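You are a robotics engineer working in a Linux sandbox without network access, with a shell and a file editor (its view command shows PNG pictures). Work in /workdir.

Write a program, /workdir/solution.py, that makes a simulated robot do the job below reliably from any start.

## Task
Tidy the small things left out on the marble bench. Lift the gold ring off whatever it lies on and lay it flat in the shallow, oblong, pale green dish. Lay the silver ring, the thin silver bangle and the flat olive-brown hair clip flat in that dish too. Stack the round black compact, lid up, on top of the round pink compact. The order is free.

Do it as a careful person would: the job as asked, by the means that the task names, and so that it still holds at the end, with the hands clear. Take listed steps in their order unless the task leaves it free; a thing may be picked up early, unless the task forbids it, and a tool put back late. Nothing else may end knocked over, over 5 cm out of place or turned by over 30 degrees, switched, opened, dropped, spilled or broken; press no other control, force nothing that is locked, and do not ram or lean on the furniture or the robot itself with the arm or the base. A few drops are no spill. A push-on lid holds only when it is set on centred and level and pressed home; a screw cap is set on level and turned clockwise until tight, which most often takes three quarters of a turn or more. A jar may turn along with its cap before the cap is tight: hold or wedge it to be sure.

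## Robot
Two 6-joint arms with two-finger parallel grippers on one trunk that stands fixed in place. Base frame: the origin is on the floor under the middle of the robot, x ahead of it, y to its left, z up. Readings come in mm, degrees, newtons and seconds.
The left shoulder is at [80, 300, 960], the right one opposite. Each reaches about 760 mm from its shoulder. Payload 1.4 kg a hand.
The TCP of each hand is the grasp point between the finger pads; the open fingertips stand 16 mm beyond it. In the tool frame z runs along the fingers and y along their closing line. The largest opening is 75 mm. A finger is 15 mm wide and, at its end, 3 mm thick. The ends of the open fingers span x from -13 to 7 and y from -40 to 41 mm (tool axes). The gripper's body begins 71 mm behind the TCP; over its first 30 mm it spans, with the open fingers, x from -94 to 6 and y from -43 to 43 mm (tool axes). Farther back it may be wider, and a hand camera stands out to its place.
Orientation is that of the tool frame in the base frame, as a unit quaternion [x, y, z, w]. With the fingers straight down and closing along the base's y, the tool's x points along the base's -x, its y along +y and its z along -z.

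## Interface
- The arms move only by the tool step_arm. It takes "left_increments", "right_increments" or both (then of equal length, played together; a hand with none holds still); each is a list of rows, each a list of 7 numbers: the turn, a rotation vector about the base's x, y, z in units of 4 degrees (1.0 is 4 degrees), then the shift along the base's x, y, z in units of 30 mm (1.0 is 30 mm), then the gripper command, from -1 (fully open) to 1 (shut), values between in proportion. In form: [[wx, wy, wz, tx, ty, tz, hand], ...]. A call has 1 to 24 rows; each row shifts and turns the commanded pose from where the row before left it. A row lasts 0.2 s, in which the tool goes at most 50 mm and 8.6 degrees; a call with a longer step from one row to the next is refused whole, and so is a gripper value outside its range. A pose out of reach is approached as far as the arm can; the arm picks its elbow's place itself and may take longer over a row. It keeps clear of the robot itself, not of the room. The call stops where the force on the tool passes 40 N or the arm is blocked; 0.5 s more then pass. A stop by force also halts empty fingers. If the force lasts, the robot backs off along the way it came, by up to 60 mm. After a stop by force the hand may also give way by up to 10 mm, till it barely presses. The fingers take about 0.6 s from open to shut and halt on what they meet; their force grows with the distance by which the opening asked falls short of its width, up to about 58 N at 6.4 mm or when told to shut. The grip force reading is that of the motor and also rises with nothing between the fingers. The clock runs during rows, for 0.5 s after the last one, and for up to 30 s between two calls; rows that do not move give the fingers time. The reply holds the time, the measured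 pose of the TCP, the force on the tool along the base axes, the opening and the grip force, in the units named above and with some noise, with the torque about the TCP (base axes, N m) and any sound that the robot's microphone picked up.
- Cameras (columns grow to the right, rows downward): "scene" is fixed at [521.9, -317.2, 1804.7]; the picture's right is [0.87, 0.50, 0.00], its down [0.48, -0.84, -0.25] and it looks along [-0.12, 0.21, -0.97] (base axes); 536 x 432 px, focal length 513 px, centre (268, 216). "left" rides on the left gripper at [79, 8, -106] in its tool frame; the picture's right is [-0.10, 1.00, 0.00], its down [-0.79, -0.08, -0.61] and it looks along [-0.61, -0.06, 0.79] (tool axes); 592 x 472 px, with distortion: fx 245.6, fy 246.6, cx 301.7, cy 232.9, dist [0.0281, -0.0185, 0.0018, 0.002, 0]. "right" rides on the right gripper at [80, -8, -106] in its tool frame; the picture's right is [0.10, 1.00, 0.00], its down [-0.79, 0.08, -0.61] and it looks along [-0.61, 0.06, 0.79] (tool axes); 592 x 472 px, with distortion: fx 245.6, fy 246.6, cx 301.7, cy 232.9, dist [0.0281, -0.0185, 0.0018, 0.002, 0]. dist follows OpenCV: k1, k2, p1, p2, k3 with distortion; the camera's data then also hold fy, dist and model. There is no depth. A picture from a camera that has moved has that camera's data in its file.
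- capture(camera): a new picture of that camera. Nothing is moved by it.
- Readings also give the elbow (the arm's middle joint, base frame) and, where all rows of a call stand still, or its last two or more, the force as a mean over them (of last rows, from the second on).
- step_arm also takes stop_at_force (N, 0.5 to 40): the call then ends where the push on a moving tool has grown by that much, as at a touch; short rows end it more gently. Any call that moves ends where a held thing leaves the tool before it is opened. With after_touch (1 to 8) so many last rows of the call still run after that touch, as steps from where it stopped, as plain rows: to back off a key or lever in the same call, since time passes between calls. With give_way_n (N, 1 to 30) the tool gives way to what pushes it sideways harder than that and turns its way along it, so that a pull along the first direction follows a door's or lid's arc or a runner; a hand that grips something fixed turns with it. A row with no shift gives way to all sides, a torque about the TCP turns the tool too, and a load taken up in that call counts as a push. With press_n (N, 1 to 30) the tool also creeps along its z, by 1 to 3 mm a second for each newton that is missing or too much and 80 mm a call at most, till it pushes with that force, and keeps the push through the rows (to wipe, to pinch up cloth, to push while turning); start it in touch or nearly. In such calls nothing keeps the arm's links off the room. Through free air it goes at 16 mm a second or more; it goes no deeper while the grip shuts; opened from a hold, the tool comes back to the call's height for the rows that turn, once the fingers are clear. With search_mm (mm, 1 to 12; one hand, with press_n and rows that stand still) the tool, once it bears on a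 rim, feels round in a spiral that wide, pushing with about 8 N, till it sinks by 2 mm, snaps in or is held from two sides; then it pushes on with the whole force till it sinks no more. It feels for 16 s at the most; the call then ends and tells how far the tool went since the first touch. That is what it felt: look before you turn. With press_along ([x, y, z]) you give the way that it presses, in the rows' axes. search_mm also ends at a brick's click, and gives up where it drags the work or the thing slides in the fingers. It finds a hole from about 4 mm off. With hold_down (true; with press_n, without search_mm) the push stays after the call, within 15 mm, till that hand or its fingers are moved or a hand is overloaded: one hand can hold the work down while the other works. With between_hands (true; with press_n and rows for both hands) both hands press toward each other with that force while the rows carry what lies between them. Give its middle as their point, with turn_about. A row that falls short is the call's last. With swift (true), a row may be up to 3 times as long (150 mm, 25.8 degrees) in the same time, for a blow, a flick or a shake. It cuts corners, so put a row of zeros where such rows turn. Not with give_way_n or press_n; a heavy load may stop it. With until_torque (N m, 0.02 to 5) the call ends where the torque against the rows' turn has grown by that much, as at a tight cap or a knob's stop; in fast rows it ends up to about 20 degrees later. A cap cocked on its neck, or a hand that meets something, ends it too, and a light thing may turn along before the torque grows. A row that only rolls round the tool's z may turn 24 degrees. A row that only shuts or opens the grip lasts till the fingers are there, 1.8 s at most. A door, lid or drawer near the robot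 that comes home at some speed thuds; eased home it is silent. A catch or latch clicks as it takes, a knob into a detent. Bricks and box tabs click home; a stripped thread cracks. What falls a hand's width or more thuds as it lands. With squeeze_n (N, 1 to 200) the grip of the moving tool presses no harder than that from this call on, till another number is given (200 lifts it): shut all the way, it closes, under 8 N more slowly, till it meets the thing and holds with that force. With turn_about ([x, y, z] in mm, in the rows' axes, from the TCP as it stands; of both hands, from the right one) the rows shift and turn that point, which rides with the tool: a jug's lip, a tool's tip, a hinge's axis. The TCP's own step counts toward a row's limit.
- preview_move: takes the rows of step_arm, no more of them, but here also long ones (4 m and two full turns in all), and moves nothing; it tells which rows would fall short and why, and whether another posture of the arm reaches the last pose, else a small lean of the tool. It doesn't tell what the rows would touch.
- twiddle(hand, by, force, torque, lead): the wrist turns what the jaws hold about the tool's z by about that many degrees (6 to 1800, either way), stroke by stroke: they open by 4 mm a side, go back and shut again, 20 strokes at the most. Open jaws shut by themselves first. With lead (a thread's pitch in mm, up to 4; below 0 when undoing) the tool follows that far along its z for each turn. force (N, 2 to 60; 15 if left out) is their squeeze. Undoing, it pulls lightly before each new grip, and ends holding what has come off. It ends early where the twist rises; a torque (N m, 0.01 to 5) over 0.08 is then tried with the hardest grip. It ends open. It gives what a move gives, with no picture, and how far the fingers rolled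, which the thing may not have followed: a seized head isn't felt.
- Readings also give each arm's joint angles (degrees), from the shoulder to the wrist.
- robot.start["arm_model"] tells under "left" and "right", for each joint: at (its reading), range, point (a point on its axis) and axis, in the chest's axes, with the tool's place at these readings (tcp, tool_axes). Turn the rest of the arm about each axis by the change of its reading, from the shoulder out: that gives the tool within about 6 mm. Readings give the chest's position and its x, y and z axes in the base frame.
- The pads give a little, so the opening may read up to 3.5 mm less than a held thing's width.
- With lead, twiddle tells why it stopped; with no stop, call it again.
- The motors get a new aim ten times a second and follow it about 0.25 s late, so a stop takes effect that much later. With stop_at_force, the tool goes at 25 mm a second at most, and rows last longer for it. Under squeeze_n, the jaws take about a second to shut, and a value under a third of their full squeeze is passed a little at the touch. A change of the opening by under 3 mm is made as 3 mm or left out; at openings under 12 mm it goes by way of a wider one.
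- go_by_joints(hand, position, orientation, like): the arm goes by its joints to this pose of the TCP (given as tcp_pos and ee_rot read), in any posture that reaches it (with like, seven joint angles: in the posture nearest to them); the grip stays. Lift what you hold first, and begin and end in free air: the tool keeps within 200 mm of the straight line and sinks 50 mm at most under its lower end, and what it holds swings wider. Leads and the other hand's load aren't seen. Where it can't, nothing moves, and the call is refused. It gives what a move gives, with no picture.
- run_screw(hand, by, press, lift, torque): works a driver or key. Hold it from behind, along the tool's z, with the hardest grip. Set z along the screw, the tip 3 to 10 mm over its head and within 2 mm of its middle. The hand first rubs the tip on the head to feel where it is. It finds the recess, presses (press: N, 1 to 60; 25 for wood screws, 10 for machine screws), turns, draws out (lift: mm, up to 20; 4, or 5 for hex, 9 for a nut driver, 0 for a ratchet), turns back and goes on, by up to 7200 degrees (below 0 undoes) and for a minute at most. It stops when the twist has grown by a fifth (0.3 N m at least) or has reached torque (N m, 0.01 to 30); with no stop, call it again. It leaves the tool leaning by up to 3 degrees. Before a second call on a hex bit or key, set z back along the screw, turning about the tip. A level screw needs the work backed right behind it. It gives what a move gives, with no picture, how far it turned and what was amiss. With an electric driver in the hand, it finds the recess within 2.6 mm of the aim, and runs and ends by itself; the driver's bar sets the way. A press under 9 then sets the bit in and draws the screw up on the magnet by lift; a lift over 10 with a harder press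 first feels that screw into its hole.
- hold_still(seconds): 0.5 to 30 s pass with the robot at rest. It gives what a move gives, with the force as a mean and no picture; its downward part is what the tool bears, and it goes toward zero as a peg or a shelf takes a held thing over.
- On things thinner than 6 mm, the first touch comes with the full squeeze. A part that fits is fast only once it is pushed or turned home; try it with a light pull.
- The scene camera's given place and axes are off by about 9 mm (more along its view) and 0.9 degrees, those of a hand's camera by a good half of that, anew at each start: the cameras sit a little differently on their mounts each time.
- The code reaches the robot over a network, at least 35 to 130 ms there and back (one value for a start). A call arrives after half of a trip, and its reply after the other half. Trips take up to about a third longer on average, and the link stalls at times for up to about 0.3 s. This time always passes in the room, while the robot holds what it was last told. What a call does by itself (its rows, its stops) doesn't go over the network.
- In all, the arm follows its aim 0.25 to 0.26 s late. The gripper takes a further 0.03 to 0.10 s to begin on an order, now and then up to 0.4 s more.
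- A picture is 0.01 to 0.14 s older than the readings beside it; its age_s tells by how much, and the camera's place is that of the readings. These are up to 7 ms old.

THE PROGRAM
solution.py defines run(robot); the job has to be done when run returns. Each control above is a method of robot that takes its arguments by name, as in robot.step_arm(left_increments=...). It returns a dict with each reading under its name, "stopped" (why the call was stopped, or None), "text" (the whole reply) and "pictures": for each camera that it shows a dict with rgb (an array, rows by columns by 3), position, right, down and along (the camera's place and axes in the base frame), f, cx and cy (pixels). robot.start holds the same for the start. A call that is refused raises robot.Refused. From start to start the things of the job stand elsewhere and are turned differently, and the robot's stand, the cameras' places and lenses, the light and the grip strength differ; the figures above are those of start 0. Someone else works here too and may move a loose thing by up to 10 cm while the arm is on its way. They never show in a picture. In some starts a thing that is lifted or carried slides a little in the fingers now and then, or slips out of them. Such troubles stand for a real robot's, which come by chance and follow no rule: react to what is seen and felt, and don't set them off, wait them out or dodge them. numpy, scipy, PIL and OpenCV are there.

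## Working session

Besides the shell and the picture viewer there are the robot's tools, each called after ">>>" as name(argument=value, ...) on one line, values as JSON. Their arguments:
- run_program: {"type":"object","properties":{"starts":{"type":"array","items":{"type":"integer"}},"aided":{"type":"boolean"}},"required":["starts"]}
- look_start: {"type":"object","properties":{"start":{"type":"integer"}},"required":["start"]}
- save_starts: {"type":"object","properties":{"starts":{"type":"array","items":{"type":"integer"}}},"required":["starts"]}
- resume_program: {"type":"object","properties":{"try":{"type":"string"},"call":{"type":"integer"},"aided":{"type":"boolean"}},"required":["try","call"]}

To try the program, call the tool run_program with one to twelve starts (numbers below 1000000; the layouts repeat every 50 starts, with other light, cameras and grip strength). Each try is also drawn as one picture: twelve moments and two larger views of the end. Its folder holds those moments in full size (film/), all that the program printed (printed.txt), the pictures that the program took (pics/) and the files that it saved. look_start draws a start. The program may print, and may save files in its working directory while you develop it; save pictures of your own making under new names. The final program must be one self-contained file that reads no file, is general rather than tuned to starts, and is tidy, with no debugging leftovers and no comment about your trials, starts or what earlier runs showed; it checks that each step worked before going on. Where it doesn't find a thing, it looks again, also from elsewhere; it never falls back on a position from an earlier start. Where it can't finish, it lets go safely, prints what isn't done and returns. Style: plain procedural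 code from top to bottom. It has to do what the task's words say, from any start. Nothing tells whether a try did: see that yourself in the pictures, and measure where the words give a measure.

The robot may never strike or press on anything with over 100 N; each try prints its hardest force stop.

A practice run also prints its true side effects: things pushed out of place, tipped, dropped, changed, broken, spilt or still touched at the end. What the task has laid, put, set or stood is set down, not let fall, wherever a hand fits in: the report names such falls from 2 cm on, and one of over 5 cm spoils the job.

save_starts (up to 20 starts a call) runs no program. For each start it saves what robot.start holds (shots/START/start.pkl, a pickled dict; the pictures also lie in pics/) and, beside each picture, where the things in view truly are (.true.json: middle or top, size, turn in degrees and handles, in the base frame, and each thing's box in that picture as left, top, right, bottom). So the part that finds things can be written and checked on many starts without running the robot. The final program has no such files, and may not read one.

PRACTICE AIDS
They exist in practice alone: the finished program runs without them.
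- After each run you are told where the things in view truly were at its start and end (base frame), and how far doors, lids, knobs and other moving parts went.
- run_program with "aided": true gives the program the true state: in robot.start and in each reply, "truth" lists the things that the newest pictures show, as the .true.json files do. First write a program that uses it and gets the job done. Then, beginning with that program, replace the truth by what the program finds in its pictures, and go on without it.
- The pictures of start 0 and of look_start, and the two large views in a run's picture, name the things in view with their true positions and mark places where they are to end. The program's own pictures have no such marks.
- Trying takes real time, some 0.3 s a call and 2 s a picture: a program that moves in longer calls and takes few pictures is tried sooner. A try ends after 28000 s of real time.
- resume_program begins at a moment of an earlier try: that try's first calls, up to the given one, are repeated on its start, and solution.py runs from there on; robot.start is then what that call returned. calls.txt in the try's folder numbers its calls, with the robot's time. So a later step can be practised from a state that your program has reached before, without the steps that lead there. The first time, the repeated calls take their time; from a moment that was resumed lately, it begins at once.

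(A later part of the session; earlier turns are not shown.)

```bash
cd /workdir; sed -n 830,1171p dev/core.py; cat dev/tail.py dev/build.py dev/e1.py dev/tr.py dev/mont.py
```

```text
    costs = np.full(len(tips), np.inf)
    if good.any():
        body = [corner for side in (-1, 1) for back in (0, 7, 14, 27, 45, 68)
                for corner in finger_section(back, opening, side)]
        points = tips[good, None] + np.array(body) @ axes[good].transpose(0, 2, 1)
        camera = tips[good, None] - (axes[good] @ arm.tips)[:, None] - 8 * level(headings[good])[:, None]
        camera_gap = np.minimum(clearance(world, None, camera), camera[:, 0, 2] - BENCH) - 14
        costs[good] = (crowding(clearance(world, name, points)) + crowding(camera_gap)
                       + 1.6 * np.abs(wrapped(headings - heading_to(arm, tips)))[good] ** 2)
    return costs


def room_in_dish(world, name, poses):
    """How far a thing at these poses keeps within the flat floor of the dish."""
    u, v = in_frame_of(world.at["dish"], outline(name, poses)[0])
    return np.minimum(DISH_ROOM[0] - np.abs(u), DISH_ROOM[1] - np.abs(v)).min(-1)


def room_from_others(world, name, poses):
    points, gap = outline(name, poses)[0], np.full(len(poses), 99.0)
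    for other in set(JOBS[:4]) & set(world.at) - {name}:
        gap = np.minimum(gap, gap_to(other, world.at[other], points).min(-1))
        if name == "bangle" and is_ring(other):
            gap = np.minimum(gap, np.abs(length(poses[:, :2] - world.at[other][:2]) - 32) - 12.5)
    return gap


def is_done(world, name):
    if name not in world.at or goal_of(name) not in world.at:
        return False
    pose = world.at[name]
    if name == "black":
        return length(pose[:2] - world.at["pink"][:2]) < 6
    return room_in_dish(world, name, pose[None])[0] > -3 and room_from_others(world, name, pose[None])[0] > -2


def goal_of(name):
    return "pink" if name == "black" else "dish"


def destinations(world, arm, name, twist, relay_to):
    """Poses at which a thing may be set down, the hand's heading for each, and their costs.
    twist is the thing's yaw from the hand's heading; relay_to is the arm that is to take it on."""
    goal = world.at[goal_of(name)]
    if relay_to is not None:
        middles = combinations(np.arange(330, 640, 12.0), np.arange(-220, 221, 12.0), [BENCH])
        middles = middles[from_edge(world.chart, middles) > THINGS[name]["half"][0] + 25]
    elif name == "black":
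        middles = goal[None, :3] + UP * THINGS["pink"]["tall"][0]
    else:
        shifts = combinations(np.arange(-54, 55, 3.0), np.arange(-30, 31, 3.0), [DISH_FLOOR])
        middles = goal[:3] + shifts @ turn(UP * goal[3]).T
    swings = np.radians([-30, 0, 30] if relay_to is not None else np.arange(-60, 61, 15))
    headings = (heading_to(arm, middles)[:, None] + swings).ravel()
    poses = np.c_[np.repeat(middles, len(swings), 0), headings + twist]
    if relay_to is not None:
        points = outline(name, poses)[0]
        gap = np.min([clearance(world, name, points)]
                     + [outside(other, world.at[other], poses) for other in ("dish", "pink") if other in world.at], 0)
        costs = np.where(gap > 8, crowding(gap, 18) + 0.08 * length(poses[:, :2] - relay_to.base[:2]), np.inf)
    elif name == "black":
        costs = np.zeros(len(poses))
    else:
        within, apart = room_in_dish(world, name, poses), room_from_others(world, name, poses)
        costs = np.where((within > 0.5) & (apart > 1.5), crowding(within, 4) / 2 + crowding(apart) / 2, np.inf)
        along = in_frame_of(goal, poses)[0]
        if is_ring(name):
            if "bangle" in world.at:
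                costs += 7 * (outside("bangle", world.at["bangle"], poses) < 0)
            costs += 0.05 * np.minimum(apart, 20)
        else:
            other = "clip" if name == "bangle" else "bangle"
            if is_done(world, other):
                end = -np.sign(in_frame_of(goal, world.at[other])[0])
            else:
                end = np.sign(in_frame_of(goal, arm.base)[0])
            inner_end = (end * in_frame_of(goal, outline(name, poses)[0])[0]).min(-1)
            costs += 0.25 * (DISH_ROOM[0] - 2 * THINGS[name]["half"][1] - inner_end) + 0 * along
    usable = np.isfinite(costs)
    return poses[usable], headings[usable], costs[usable]


def best_destination(world, arm, name, lean, width, places):
    poses, headings, costs = places
    if not len(poses):
        return np.inf, None, None
    costs = costs + stance_costs(world, arm, name, poses[:, :3], headings, lean, min(width + 7, FULL_OPENING))
    return costs.min(), poses[costs.argmin()], headings[costs.argmin()]


def plan_move(world, name, relay_to=None):
    """The best way to take a thing to its goal, or to where another arm can take it on; or None.
    The hand leans alike at both ends, so that the thing comes down as level as it lay."""
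    pose, (long, short) = world.at[name], THINGS[name]["half"]
    best = None
    for arm in world.arms.values():
        if not arm.calibrated or arm is relay_to:
            continue
        fit_errors(arm, *as_read(arm, pose[:3] + UP * 30, tool_axes(heading_to(arm, pose), 0.5)))
        if is_round(name):
            grips = [(heading_to(arm, pose) + np.radians(np.arange(-90, 91, 15)), 2 * short, 0.0, 0.0)]
        else:
            grips = [(pose[3] + np.array([0, np.pi]), 2 * short, 0.0, 0.0),
                     (pose[3] + np.array([-0.5, 0.5]) * np.pi, 2 * long, np.pi / 2, 6.0)]
        for headings, width, twist, extra in grips:
            places = destinations(world, arm, name, twist, relay_to)
            opening = min(width + 13, FULL_OPENING)
            for degrees in (22, 28, 33, 37, 40, 43, 46, 49, 12, 2):
                lean = np.radians(degrees)
                cost = extra + 0.12 * abs(degrees - 22) + 0.6 * max(0, degrees - 43)
                picks = stance_costs(world, arm, name, np.tile(pose[:3], (len(headings), 1)), headings, lean, opening)
                picks += [3 * sum(name == n and arm.name == hand and abs(wrapped(heading - tried)) < 0.2
                                  for n, hand, tried in world.misses) for heading in headings]
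                cost += picks.min()
                if cost < (best.cost if best else np.inf):
                    more, place, heading = best_destination(world, arm, name, lean, width, places)
                    if cost + more < (best.cost if best else np.inf):
                        best = SimpleNamespace(
                            cost=cost + more, name=name, arm=arm, lean=lean, width=width, opening=opening,
                            pick_heading=headings[picks.argmin()], twist=twist, place=place,
                            place_heading=heading, relay_to=relay_to)
    return best


def plan(world, name):
    """A direct move if there is a fair one, else one that brings the thing within the other arm's reach."""
    direct = plan_move(world, name)
    if direct is not None and (direct.cost < 28 or name in world.relayed):
        return direct
    goal = world.at[goal_of(name)]
    nearer = min(world.arms.values(), key=lambda arm: length(goal[:2] - arm.base[:2]))
    if direct is not None and direct.arm is nearer:
        return direct
    return plan_move(world, name, nearer) or direct


# ---------------------------------------------------------------- picking and placing

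def holds(world, move):
    width = world.read[move.arm.name + "_gripper_width"]
    return move.width - (7 if move.width < 30 else 10) < width < move.width + 4


def pick_up(world, move):
    """Grip the thing and lift it to carrying height. Gives "held", "gone", "moved" or "missed"."""
    arm, name, heading, lean = move.arm, move.name, move.pick_heading, move.lean
    planned = world.at[name]
    if not arm.parked:
        rise(world, arm, 70)
    arm.opening = move.opening
    hover(world, arm, planned[:3], heading, lean, 70, 35.0)
    if not spot(world, look(world, arm), name, 24.0):
        return "gone"
    if length(world.at[name][:2] - planned[:2]) > 8 or abs(np.sin(world.at[name][3] - planned[3])) > 0.17:
        return "moved"
    if not is_round(name):
        heading += wrapped(2 * (world.at[name][3] - planned[3])) / 2
    axes, ahead = tool_axes(heading, lean), level(heading)
    run_in, above = (16.0, 27.0) if name == "black" else (0.0, 21.0)

    def target(back, up):
        return world.at[name][:3] - ahead * (ahead_of_tips(lean) + back) + UP * up

    go(world, arm, target(run_in, above), axes, 15.0)
    if not spot(world, look(world, arm), name):
        return "gone"
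    slack = (move.opening - move.width) / 2
    line_up(world, arm, target(run_in, above - 4), axes, min(1.5, 0.3 * slack))
    if name == "black":
        for back, up in ((16, 15), (11, 9), (5, 5), (0, 2.5)):
            miss = steer(world, arm, target(back, up), axes)
        blocked = miss[2] < -5
    else:
        for up in (10, 3):
            steer(world, arm, target(0, up), axes)
        blocked = touch_down(world, arm, target(0, 0), axes) > 0.6 * max(THINGS[name]["tall"])
    tips = tips_now(world, arm)
    move.offset, move.sink = dot(world.at[name][:3] - tips, ahead), tips[2] - world.at[name][2]
    tried = sum(missed == name for missed, _, _ in world.misses)
    if not blocked or tried:
        set_opening(world, arm, 0, squeeze_n=THINGS[name]["squeeze"])
        if holds(world, move):
            world.held = move
            rise(world, arm, CARRY + max(0.0, world.at[name][2] - BENCH - 10), 8.0)
            return "held"
        set_opening(world, arm, move.opening)
    world.misses.append((name, arm.name, heading))
    rise(world, arm, 70)
    return "missed"


def let_go(world, move):
    """Open the fingers a little and draw the hand up, clear of the thing."""
    arm = move.arm
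    set_opening(world, arm, max(world.read[arm.name + "_gripper_width"], move.width - 2) + 9)
    world.held = None
    if move.name == "black":
        tips, axes = as_true(arm, *read_pose(world.read, arm.name))
        go(world, arm, tips + UP * 26 + np.cross(UP, axes[:, 1]) * 10, axes, 6.0)
    rise(world, arm, 75, 8.0)


def put_down(world, move):
    """Carry the held thing to its place and set it down there. False if it was lost on the way."""
    arm, name, lean = move.arm, move.name, move.lean
    goal = goal_of(name)
    place, heading = move.place, move.place_heading

    def target(up):
        return place[:3] - level(heading) * move.offset + UP * (move.sink + up)

    for _ in range(4):
        clear = max(BENCH + CARRY - place[2], 20.0)
        if not holds(world, move):
            return False
        hover(world, arm, target(0), heading, lean, clear, 18.0)
        if not holds(world, move):
            return False
        view = look(world, arm)
        if move.relay_to is not None:
            break
        before = world.at[goal]
        if not spot(world, view, goal, 15.0) and not find_while_holding(world, move):
            return set_aside(world, move)
        if name == "black":
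            place = np.array([*world.at[goal][:2], *place[2:]])
        if length(world.at[goal][:2] - before[:2]) < 6 and abs(np.sin(world.at[goal][3] - before[3])) < 0.08:
            break
        places = destinations(world, arm, name, move.twist, None)
        _, place, heading = best_destination(world, arm, name, lean, move.width, places)
        if place is None:
            return set_aside(world, move)
    axes = tool_axes(heading, lean)
    line_up(world, arm, target(clear - 8), axes, 1.3)
    for up in np.arange(clear - 15, 0, -7.0):
        steer(world, arm, target(max(up, 2.5)), axes)
        if not holds(world, move):
            return False
    touch_down(world, arm, target(0), axes)
    if not holds(world, move):
        return False
    world.at[name] = np.array([*(tips_now(world, arm) + level(heading) * move.offset)[:2], place[2], place[3]])
    let_go(world, move)
    return True


def find_while_holding(world, move):
    """Draw the full hand back over the bench and look for its goal in the scene picture."""
    goal = goal_of(move.name)
    hover(world, move.arm, world.at[move.name][:3], move.pick_heading, move.lean, CARRY, 18.0)
    view = view_of(world.robot.capture(camera="scene")["pictures"]["scene"])
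    balance(view, world.chart.points[world.chart.bare > 0][::9])
    pose = find(world, view, goal)
    if pose is not None:
        world.at[goal] = pose
    return pose is not None


def set_aside(world, move):
    """Put the held thing back where it came from."""
    arm, pose = move.arm, world.at[move.name]
    tips = pose[:3] - level(move.pick_heading) * move.offset + UP * move.sink
    axes = tool_axes(move.pick_heading, move.lean)
    hover(world, arm, tips, move.pick_heading, move.lean, max(BENCH + CARRY - pose[2], 20.0), 18.0)
    for up in (18, 10, 3):
        steer(world, arm, tips + UP * up, axes)
    touch_down(world, arm, tips, axes)
    let_go(world, move)
    return False


def search_with_hands(world, names):
    """Look over the bench with the hand cameras for things that the scene picture does not show."""
    for arm in world.arms.values():
        for inward, y in ((130, 40), (130, 230), (130, 420), (230, 130)):
            wanted = [name for name in names if name not in world.at]
            if wanted and arm.calibrated:
                y = y * SIDES[arm.name]
                view = look_at(world, arm, [np.polyval(world.chart.edge, y) + inward, y], 150)
                for name in wanted:
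                    pose = find(world, view, name)
                    if pose is not None:
                        world.at[name] = pose


def shift_thing(world, name):
    """One attempt to bring a thing to its goal. False if the bench has to be surveyed anew."""
    move = plan(world, name)
    if move is None:
        return False
    outcome = pick_up(world, move)
    if outcome != "held":
        return outcome == "moved"
    if not put_down(world, move):
        world.held = None
        world.at.pop(name, None)
        return False
    if move.relay_to is not None:
        world.relayed.add(name)
    return spot(world, look(world, move.arm), name)


def tidy(world):
    survey(world)
    for arm in world.arms.values():
        calibrate(world, arm)
    attempts = dict.fromkeys(JOBS, 0)
    surveyed, searches = False, 0
    while True:
        pending = [name for name in JOBS if not is_done(world, name) and attempts[name] < 7]
        ready = [name for name in pending if name in world.at and goal_of(name) in world.at]
        if "gold" in world.at and world.at["gold"][2] > BENCH + 10 and "black" in ready:
            ready.remove("black")
        if ready:
            attempts[ready[0]] += 1
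            surveyed = not shift_thing(world, ready[0])
            if surveyed:
                survey(world)
        elif not surveyed:
            survey(world)
            surveyed = True
        elif pending and searches < 3:
            searches += 1
            search_with_hands(world, THINGS)
        else:
            return


def run(robot):
    world = SimpleNamespace(robot=robot, read=dict(robot.start), chart=None, at={}, held=None,
                            misses=[], mistaken=[], relayed=set(),
                            arms={hand: describe_arm(robot.start, hand) for hand in SIDES})
    try:
        tidy(world)
    except robot.Refused as refusal:
        print("A move was refused:", refusal)
        if world.held is not None:
            set_aside(world, world.held)
    for arm in world.arms.values():
        park(world, arm)
    left = [THINGS[name]["label"] for name in JOBS if not is_done(world, name)]
    print("Not done: " + ", ".join(left) if left else "All five things are in their places.")


# ================= dev tracing =================
import pickle as _pk, time as _tm, traceback as _tb
_out=None; _views=[]; _W=[None]; _calls=[]; _truth=[None]; _n=[0]
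def _f(x):
    if isinstance(x,np.ndarray): return '['+' '.join('%.1f'%v for v in x.ravel()[:3])+(' %.0fd'%np.degrees(x[3]) if x.shape==(4,) else '')+']'
    if isinstance(x,(float,np.floating)): return '%.2f'%x
    if isinstance(x,tuple): return '('+','.join(_f(v) for v in x)+')'
    return str(x)
def _log(*a):
    print('%5.1f c%d'%(_W[0].read.get('t',0) if _W[0] else 0,_n[0]),*[_f(x) for x in a],file=_out,flush=True)
def _wrap(name,after):
    fn=globals()[name]
    def g(*a,**k):
        if a and hasattr(a[0],'robot'): _W[0]=a[0]
        t=_tm.process_time(); r=fn(*a,**k); after(r,_tm.process_time()-t,*a,**k); return r
    globals()[name]=g
_fit=[0]
def _a_fine(r,t,*a): _fit[0]=r[0]
def _keep(v,tag):
    d={k:x for k,x in vars(v).items() if k in('place','axes','focal','centre','lens','close')}
    d.update(tag=tag,call=_n[0],rgb=_last[0],free=v.free.astype(np.uint8),at=dict(_W[0].at),truth=_truth[0],finds=[]); v.dev=d; v.no=len(_views); _views.append(d)
def _a_look(v,t,w,arm):
    _keep(v,arm.name); tips,ax=as_true(arm,*read_pose(w.read,arm.name)); v.dev.update(tips=tips,tool=ax,width=w.read[arm.name+'_gripper_width'])
    _log('look',v.no,arm.name[0],'fit',_fit[0],'n',len(arm.sightings),'tips',tips,'roll %.1f'%np.degrees(ax[2,1]),'scale %.3f'%arm.errors[-1],'cpu',t)
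def _a_find(r,t,w,v,name,near=None,reach=12):
    if not hasattr(v,'dev'): _keep(v,'scene')
    v.dev['finds'].append((name,near,r))
    sc=(float(edge_scores(v,name,r[None],1.8)[0]),float(likeness(w,v,name,r))) if r is not None else ''
    _log('  find',name,'v%d'%v.no,r,sc,'ALL' if near is None else ('d '+_f((r-near)[:2]) if r is not None else 'near '+_f(near)))
def _a_plan(m,t,w,name):
    _log('PLAN',name,*((m.arm.name,'cost',m.cost,'lean %.0f'%np.degrees(m.lean),'w',m.width,'pick %.0f'%np.degrees(m.pick_heading),'place',m.place,'h %.0f'%np.degrees(m.place_heading),'RELAY' if m.relay_to else '','cpu',t) if m else ('NONE',)))
def _a_steer(r,t,w,arm,tips,axes):
    _log('    steer z %.1f'%(tips[2]-BENCH),'miss fwd %.1f side %.1f up %.1f'%(-dot(r,np.cross(UP,axes[:,1])),dot(r,axes[:,1]),r[2]),'F',w.read[arm.name+'_force'])
class _Robot:
    def __init__(s,r): s.r=r; s.start=r.start; s.Refused=r.Refused
    def __getattr__(s,n):
        def f(**k):
            r=getattr(s.r,n)(**k); _n[0]+=1
            if n=='capture': _last[0]=r['pictures'][k['camera']]['rgb']
            if r.get('truth'): _truth[0]=[t for t in r['truth'] if t['name'] in('gold ring','silver ring','bangle','hair clip','powder compact','jewellery dish')]
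            _calls.append((n,k,{a:b for a,b in r.items() if a not in('pictures','truth')},_truth[0]))
            if r.get('stopped') or 'out of reach' in r['text']: _log('!!',r.get('stopped'),[l[:150] for l in r['text'].split('\n') if 'reach' in l])
            for l in r['text'].split('\n'):
                if 'sound' in l or 'heard' in l: _log('!!',l)
            return r
        return f
_last=[None]
_wrap('fine_match',_a_fine); _wrap('look',_a_look); _wrap('find',_a_find); _wrap('plan',_a_plan); _wrap('steer',_a_steer)
_wrap('measure_fingertips',lambda r,t,arm,*a:_log('tips',arm.name,None if r is None else r+arm.camera_place))
_wrap('touch_down',lambda r,t,w,arm,tips,axes:_log('  touch',r,'miss fwd %.1f side %.1f'%(-dot(tips-tips_now(w,arm),np.cross(UP,axes[:,1])),dot(tips-tips_now(w,arm),axes[:,1])),w.read[arm.name+'_force']))
_wrap('set_opening',lambda r,t,w,arm,o,**k:_log('  opening',float(o),'->',w.read[arm.name+'_gripper_width'],w.read[arm.name+'_gripper_force']))
_wrap('pick_up',lambda r,t,w,m:_log('PICK',m.name,r,w.read[m.arm.name+'_gripper_width'],'z',tips_now(w,m.arm)[2]-BENCH))
_wrap('put_down',lambda r,t,w,m:_log('PUT',m.name,r))
_wrap('survey',lambda r,t,w:_log('SURVEY done:',[n for n in JOBS if is_done(w,n)],'missing',[n for n in THINGS if n not in w.at],'cpu',t))
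_run=run
def run(robot):
    global _out
    _out=open('trace.txt','w'); _views.clear(); _calls.clear(); _n[0]=0; _W[0]=None
    try: _run(_Robot(robot))
    except Exception: _out.write(_tb.format_exc()); print(_tb.format_exc()[-600:])
    w=_W[0]
    _pk.dump(dict(views=_views,calls=_calls,start={k:v for k,v in robot.start.items() if k!='pictures'},at=w and w.at,edge=w and w.chart and w.chart.edge,
                  arms=w and {h:{k:v for k,v in vars(a).items()} for h,a in w.arms.items()}),open('views.pkl','wb'))
    _out.close()
import sys
s=open('/workdir/dev/core.py').read()
if 'dev' in sys.argv[1:]: s+=open('/workdir/dev/tail.py').read()
open('/workdir/solution.py','w').write(s)
# offline: scene survey + planning on the saved starts
import sys,pickle,time; sys.path.insert(0,'dev')
import core; from core import *; from tr import truth
KEY=dict(dish='jewellery dish',pink='pink',black='black',clip='hair clip',bangle='bangle',gold='gold ring',silver='silver ring')
core.park=lambda w,a:None
for n in map(int,sys.argv[1:]):
    s=pickle.load(open(f'shots/{n}/start.pkl','rb')); T=truth(n); T.setdefault('gold ring',T['pink'])
    w=SimpleNamespace(robot=SimpleNamespace(capture=lambda camera:s),read=dict(s),chart=None,at={},held=None,misses=[],mistaken=[],relayed=set(),arms={h:describe_arm(s,h) for h in SIDES})
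    t=time.time(); survey(w); t=time.time()-t
    ks=list(w.at); A=np.array([w.at[k][:2] for k in ks]);B=np.array([T[KEY[k]]['centre'][:2] for k in ks],float)
    m,_=cv2.estimateAffinePartial2D(A,B,ransacReprojThreshold=5); E=np.hypot(*(A@m[:,:2].T+m[:,2]-B).T)
    print(n,'missing',[k for k in THINGS if k not in w.at],'wrong',[k for k,e in zip(ks,E) if e>3],'edge %.0f'%(w.at['dish'][0]-np.polyval(w.chart.edge,w.at['dish'][1])),'t %.1f'%t)
import json,pickle,sys
import numpy as np
def truth(n):
    T={}
    dish=None
    for c in ('scene','left','right'):
        for t in json.load(open(f'shots/{n}/pics/000_{c}.true.json'))['things']:
            if t['name']=='jewellery dish':
                if 'top' in t: dish=dict(t,centre=t['top'],size=[150,100,16])
            elif 'centre' in t and 'size' in t:
                T[(t['name'],tuple(t['centre']))]=t
    out={}
    comp=[]
    for (nm,c),t in T.items():
        if nm=='powder compact': comp.append(t)
        else: out[nm]=t
    out['jewellery dish']=dish
    comp.sort(key=lambda t:np.hypot(*(np.array(t['centre'][:2])-np.array(out['jewellery dish']['centre'][:2])-[-115,60])))
    if comp: out['pink']=comp[0]
    if len(comp)>1: out['black']=comp[1]
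    return out
if __name__=='__main__':
  for n in sys.argv[1:]:
    o=truth(n); s=pickle.load(open(f'shots/{n}/start.pkl','rb'))
    print(n,s['left_tcp_pos'],s['right_tcp_pos'],s['pictures']['scene']['position'],s['pictures']['scene']['f'],s['pictures']['left']['f'])
    print('   ',' | '.join(f"{k[:6]} {[int(x) for x in o[k]['centre']]} {int(o[k]['yaw'])}" for k in ('gold ring','pink','black','jewellery dish','silver ring','bangle','hair clip') if k in o))
import pickle,sys,cv2,numpy as np
def mont(ims,cols,scale=1):
    h=max(i.shape[0] for i in ims); w=max(i.shape[1] for i in ims)
    rows=(len(ims)+cols-1)//cols
    M=np.zeros((rows*h,cols*w,3),np.uint8)
    for k,i in enumerate(ims):
        M[(k//cols)*h:(k//cols)*h+i.shape[0],(k%cols)*w:(k%cols)*w+i.shape[1]]=i
    if scale!=1: M=cv2.resize(M,None,fx=scale,fy=scale,interpolation=cv2.INTER_CUBIC)
    return M
if __name__=='__main__':
    cam=sys.argv[1]; out=sys.argv[2]
    ims=[]
    for n in sys.argv[3:]:
        s=pickle.load(open(f'shots/{n}/start.pkl','rb'))
        im=s['pictures'][cam]['rgb'][:,:,::-1].copy()
        cv2.putText(im,n,(5,20),0,0.7,(0,255,255),2)
        ims.append(im)
    cv2.imwrite(out,mont(ims,3))
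```

```bash
cd /workdir; python3 dev/build.py dev; python3 -c "import solution"; ls runs
```

```text
002_start3
003_start0
004_start0
004_start4
005_start15
006_start15
```

>>> run_program(starts=[0], aided=true)

```text
start 0: the program ran to its end; ended at 303 s after 224 calls; force stops 0; side effects: compact was pushed out of place; jug was pushed out of place; picture: runs/007_start0/film.png
truly, at the start (base frame, mm): gold ring middle [450.0, -20.0, 871.0], turned -90.0 degrees; jewellery dish top [565.0, -80.0, 854.0], turned -90.0 degrees; silver ring middle [394.0, -155.0, 853.0], turned 171.0 degrees; bangle middle [505.0, -343.0, 854.0], turned -126.0 degrees; hair clip middle [527.0, 191.0, 854.0], turned -160.0 degrees; powder compact middle [567.0, 65.0, 855.0], turned -70.0 degrees; powder compact middle [450.0, -20.0, 855.0], turned -90.0 degrees; compact lid middle [450.0, -20.0, 865.0], turned to -0.0 degrees (shut 0.0, open 115.0); hair clip jaw middle [525.0, 190.0, 857.0], turned to -0.0 degrees (shut 0.0, open 28.0); jewellery dish middle [565.0, -80.0, 858.0], turned -90.0 degrees; Sunday lid middle [497.0, 546.0, 876.0], turned to -0.0 degrees (shut 0.0, open 120.0); Saturday lid middle [497.0, 581.0, 876.0], turned to -0.0 degrees (shut 0.0, open 120.0); compact lid middle [567.0, 65.0, 865.0], turned to -0.0 degrees (shut 0.0, open 115.0); Friday lid middle [497.0, 615.0, 876.0], turned to -0.0 degrees (shut 0.0, open 120.0); travel bottle cap middle [710.0, 230.0, 968.0], turned -80.0 degrees; Thursday lid middle [497.0, 650.0, 876.0], turned to -0.0 degrees (shut 0.0, open 120.0)
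truly, at the end (base frame, mm): gold ring middle [551.0, -40.0, 857.0], turned -86.0 degrees; jewellery dish top [565.0, -80.0, 854.0], turned -90.0 degrees; silver ring middle [394.0, -155.0, 853.0], turned 171.0 degrees; bangle middle [565.0, -107.0, 858.0], turned -60.0 degrees; hair clip middle [578.0, -45.0, 858.0], turned -133.0 degrees; powder compact middle [448.0, -22.0, 865.0], turned -89.0 degrees; powder compact middle [407.0, -73.0, 855.0], turned -89.0 degrees
truly, parts that move: compact lid turns from 0 (shut) to 115 (open) degrees: -0 at the start, -0 to -0 on the way, -0 at the end; hair clip jaw turns from 0 (shut) to 28 (open) degrees: -0 at the start, -0 to -0 on the way, -0 at the end; Sunday lid turns from 0 (shut) to 120 (open) degrees: -0 at the start, -0 to -0 on the way, -0 at the end; Saturday lid turns from 0 (shut) to 120 (open) degrees: -0 at the start, -0 to -0 on the way, -0 at the end; compact lid turns from 0 (shut) to 115 (open) degrees: -0 at the start, -0 to -0 on the way, -0 at the end; Friday lid turns from 0 (shut) to 120 (open) degrees: -0 at the start, -0 to -0 on the way, -0 at the end; Thursday lid turns from 0 (shut) to 120 (open) degrees: -0 at the start, -0 to -0 on the way, -0 at the end; Wednesday lid turns from 0 (shut) to 120 (open) degrees: -0 at the start, -0 to -0 on the way, -0 at the end
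Not done: silver ring
```

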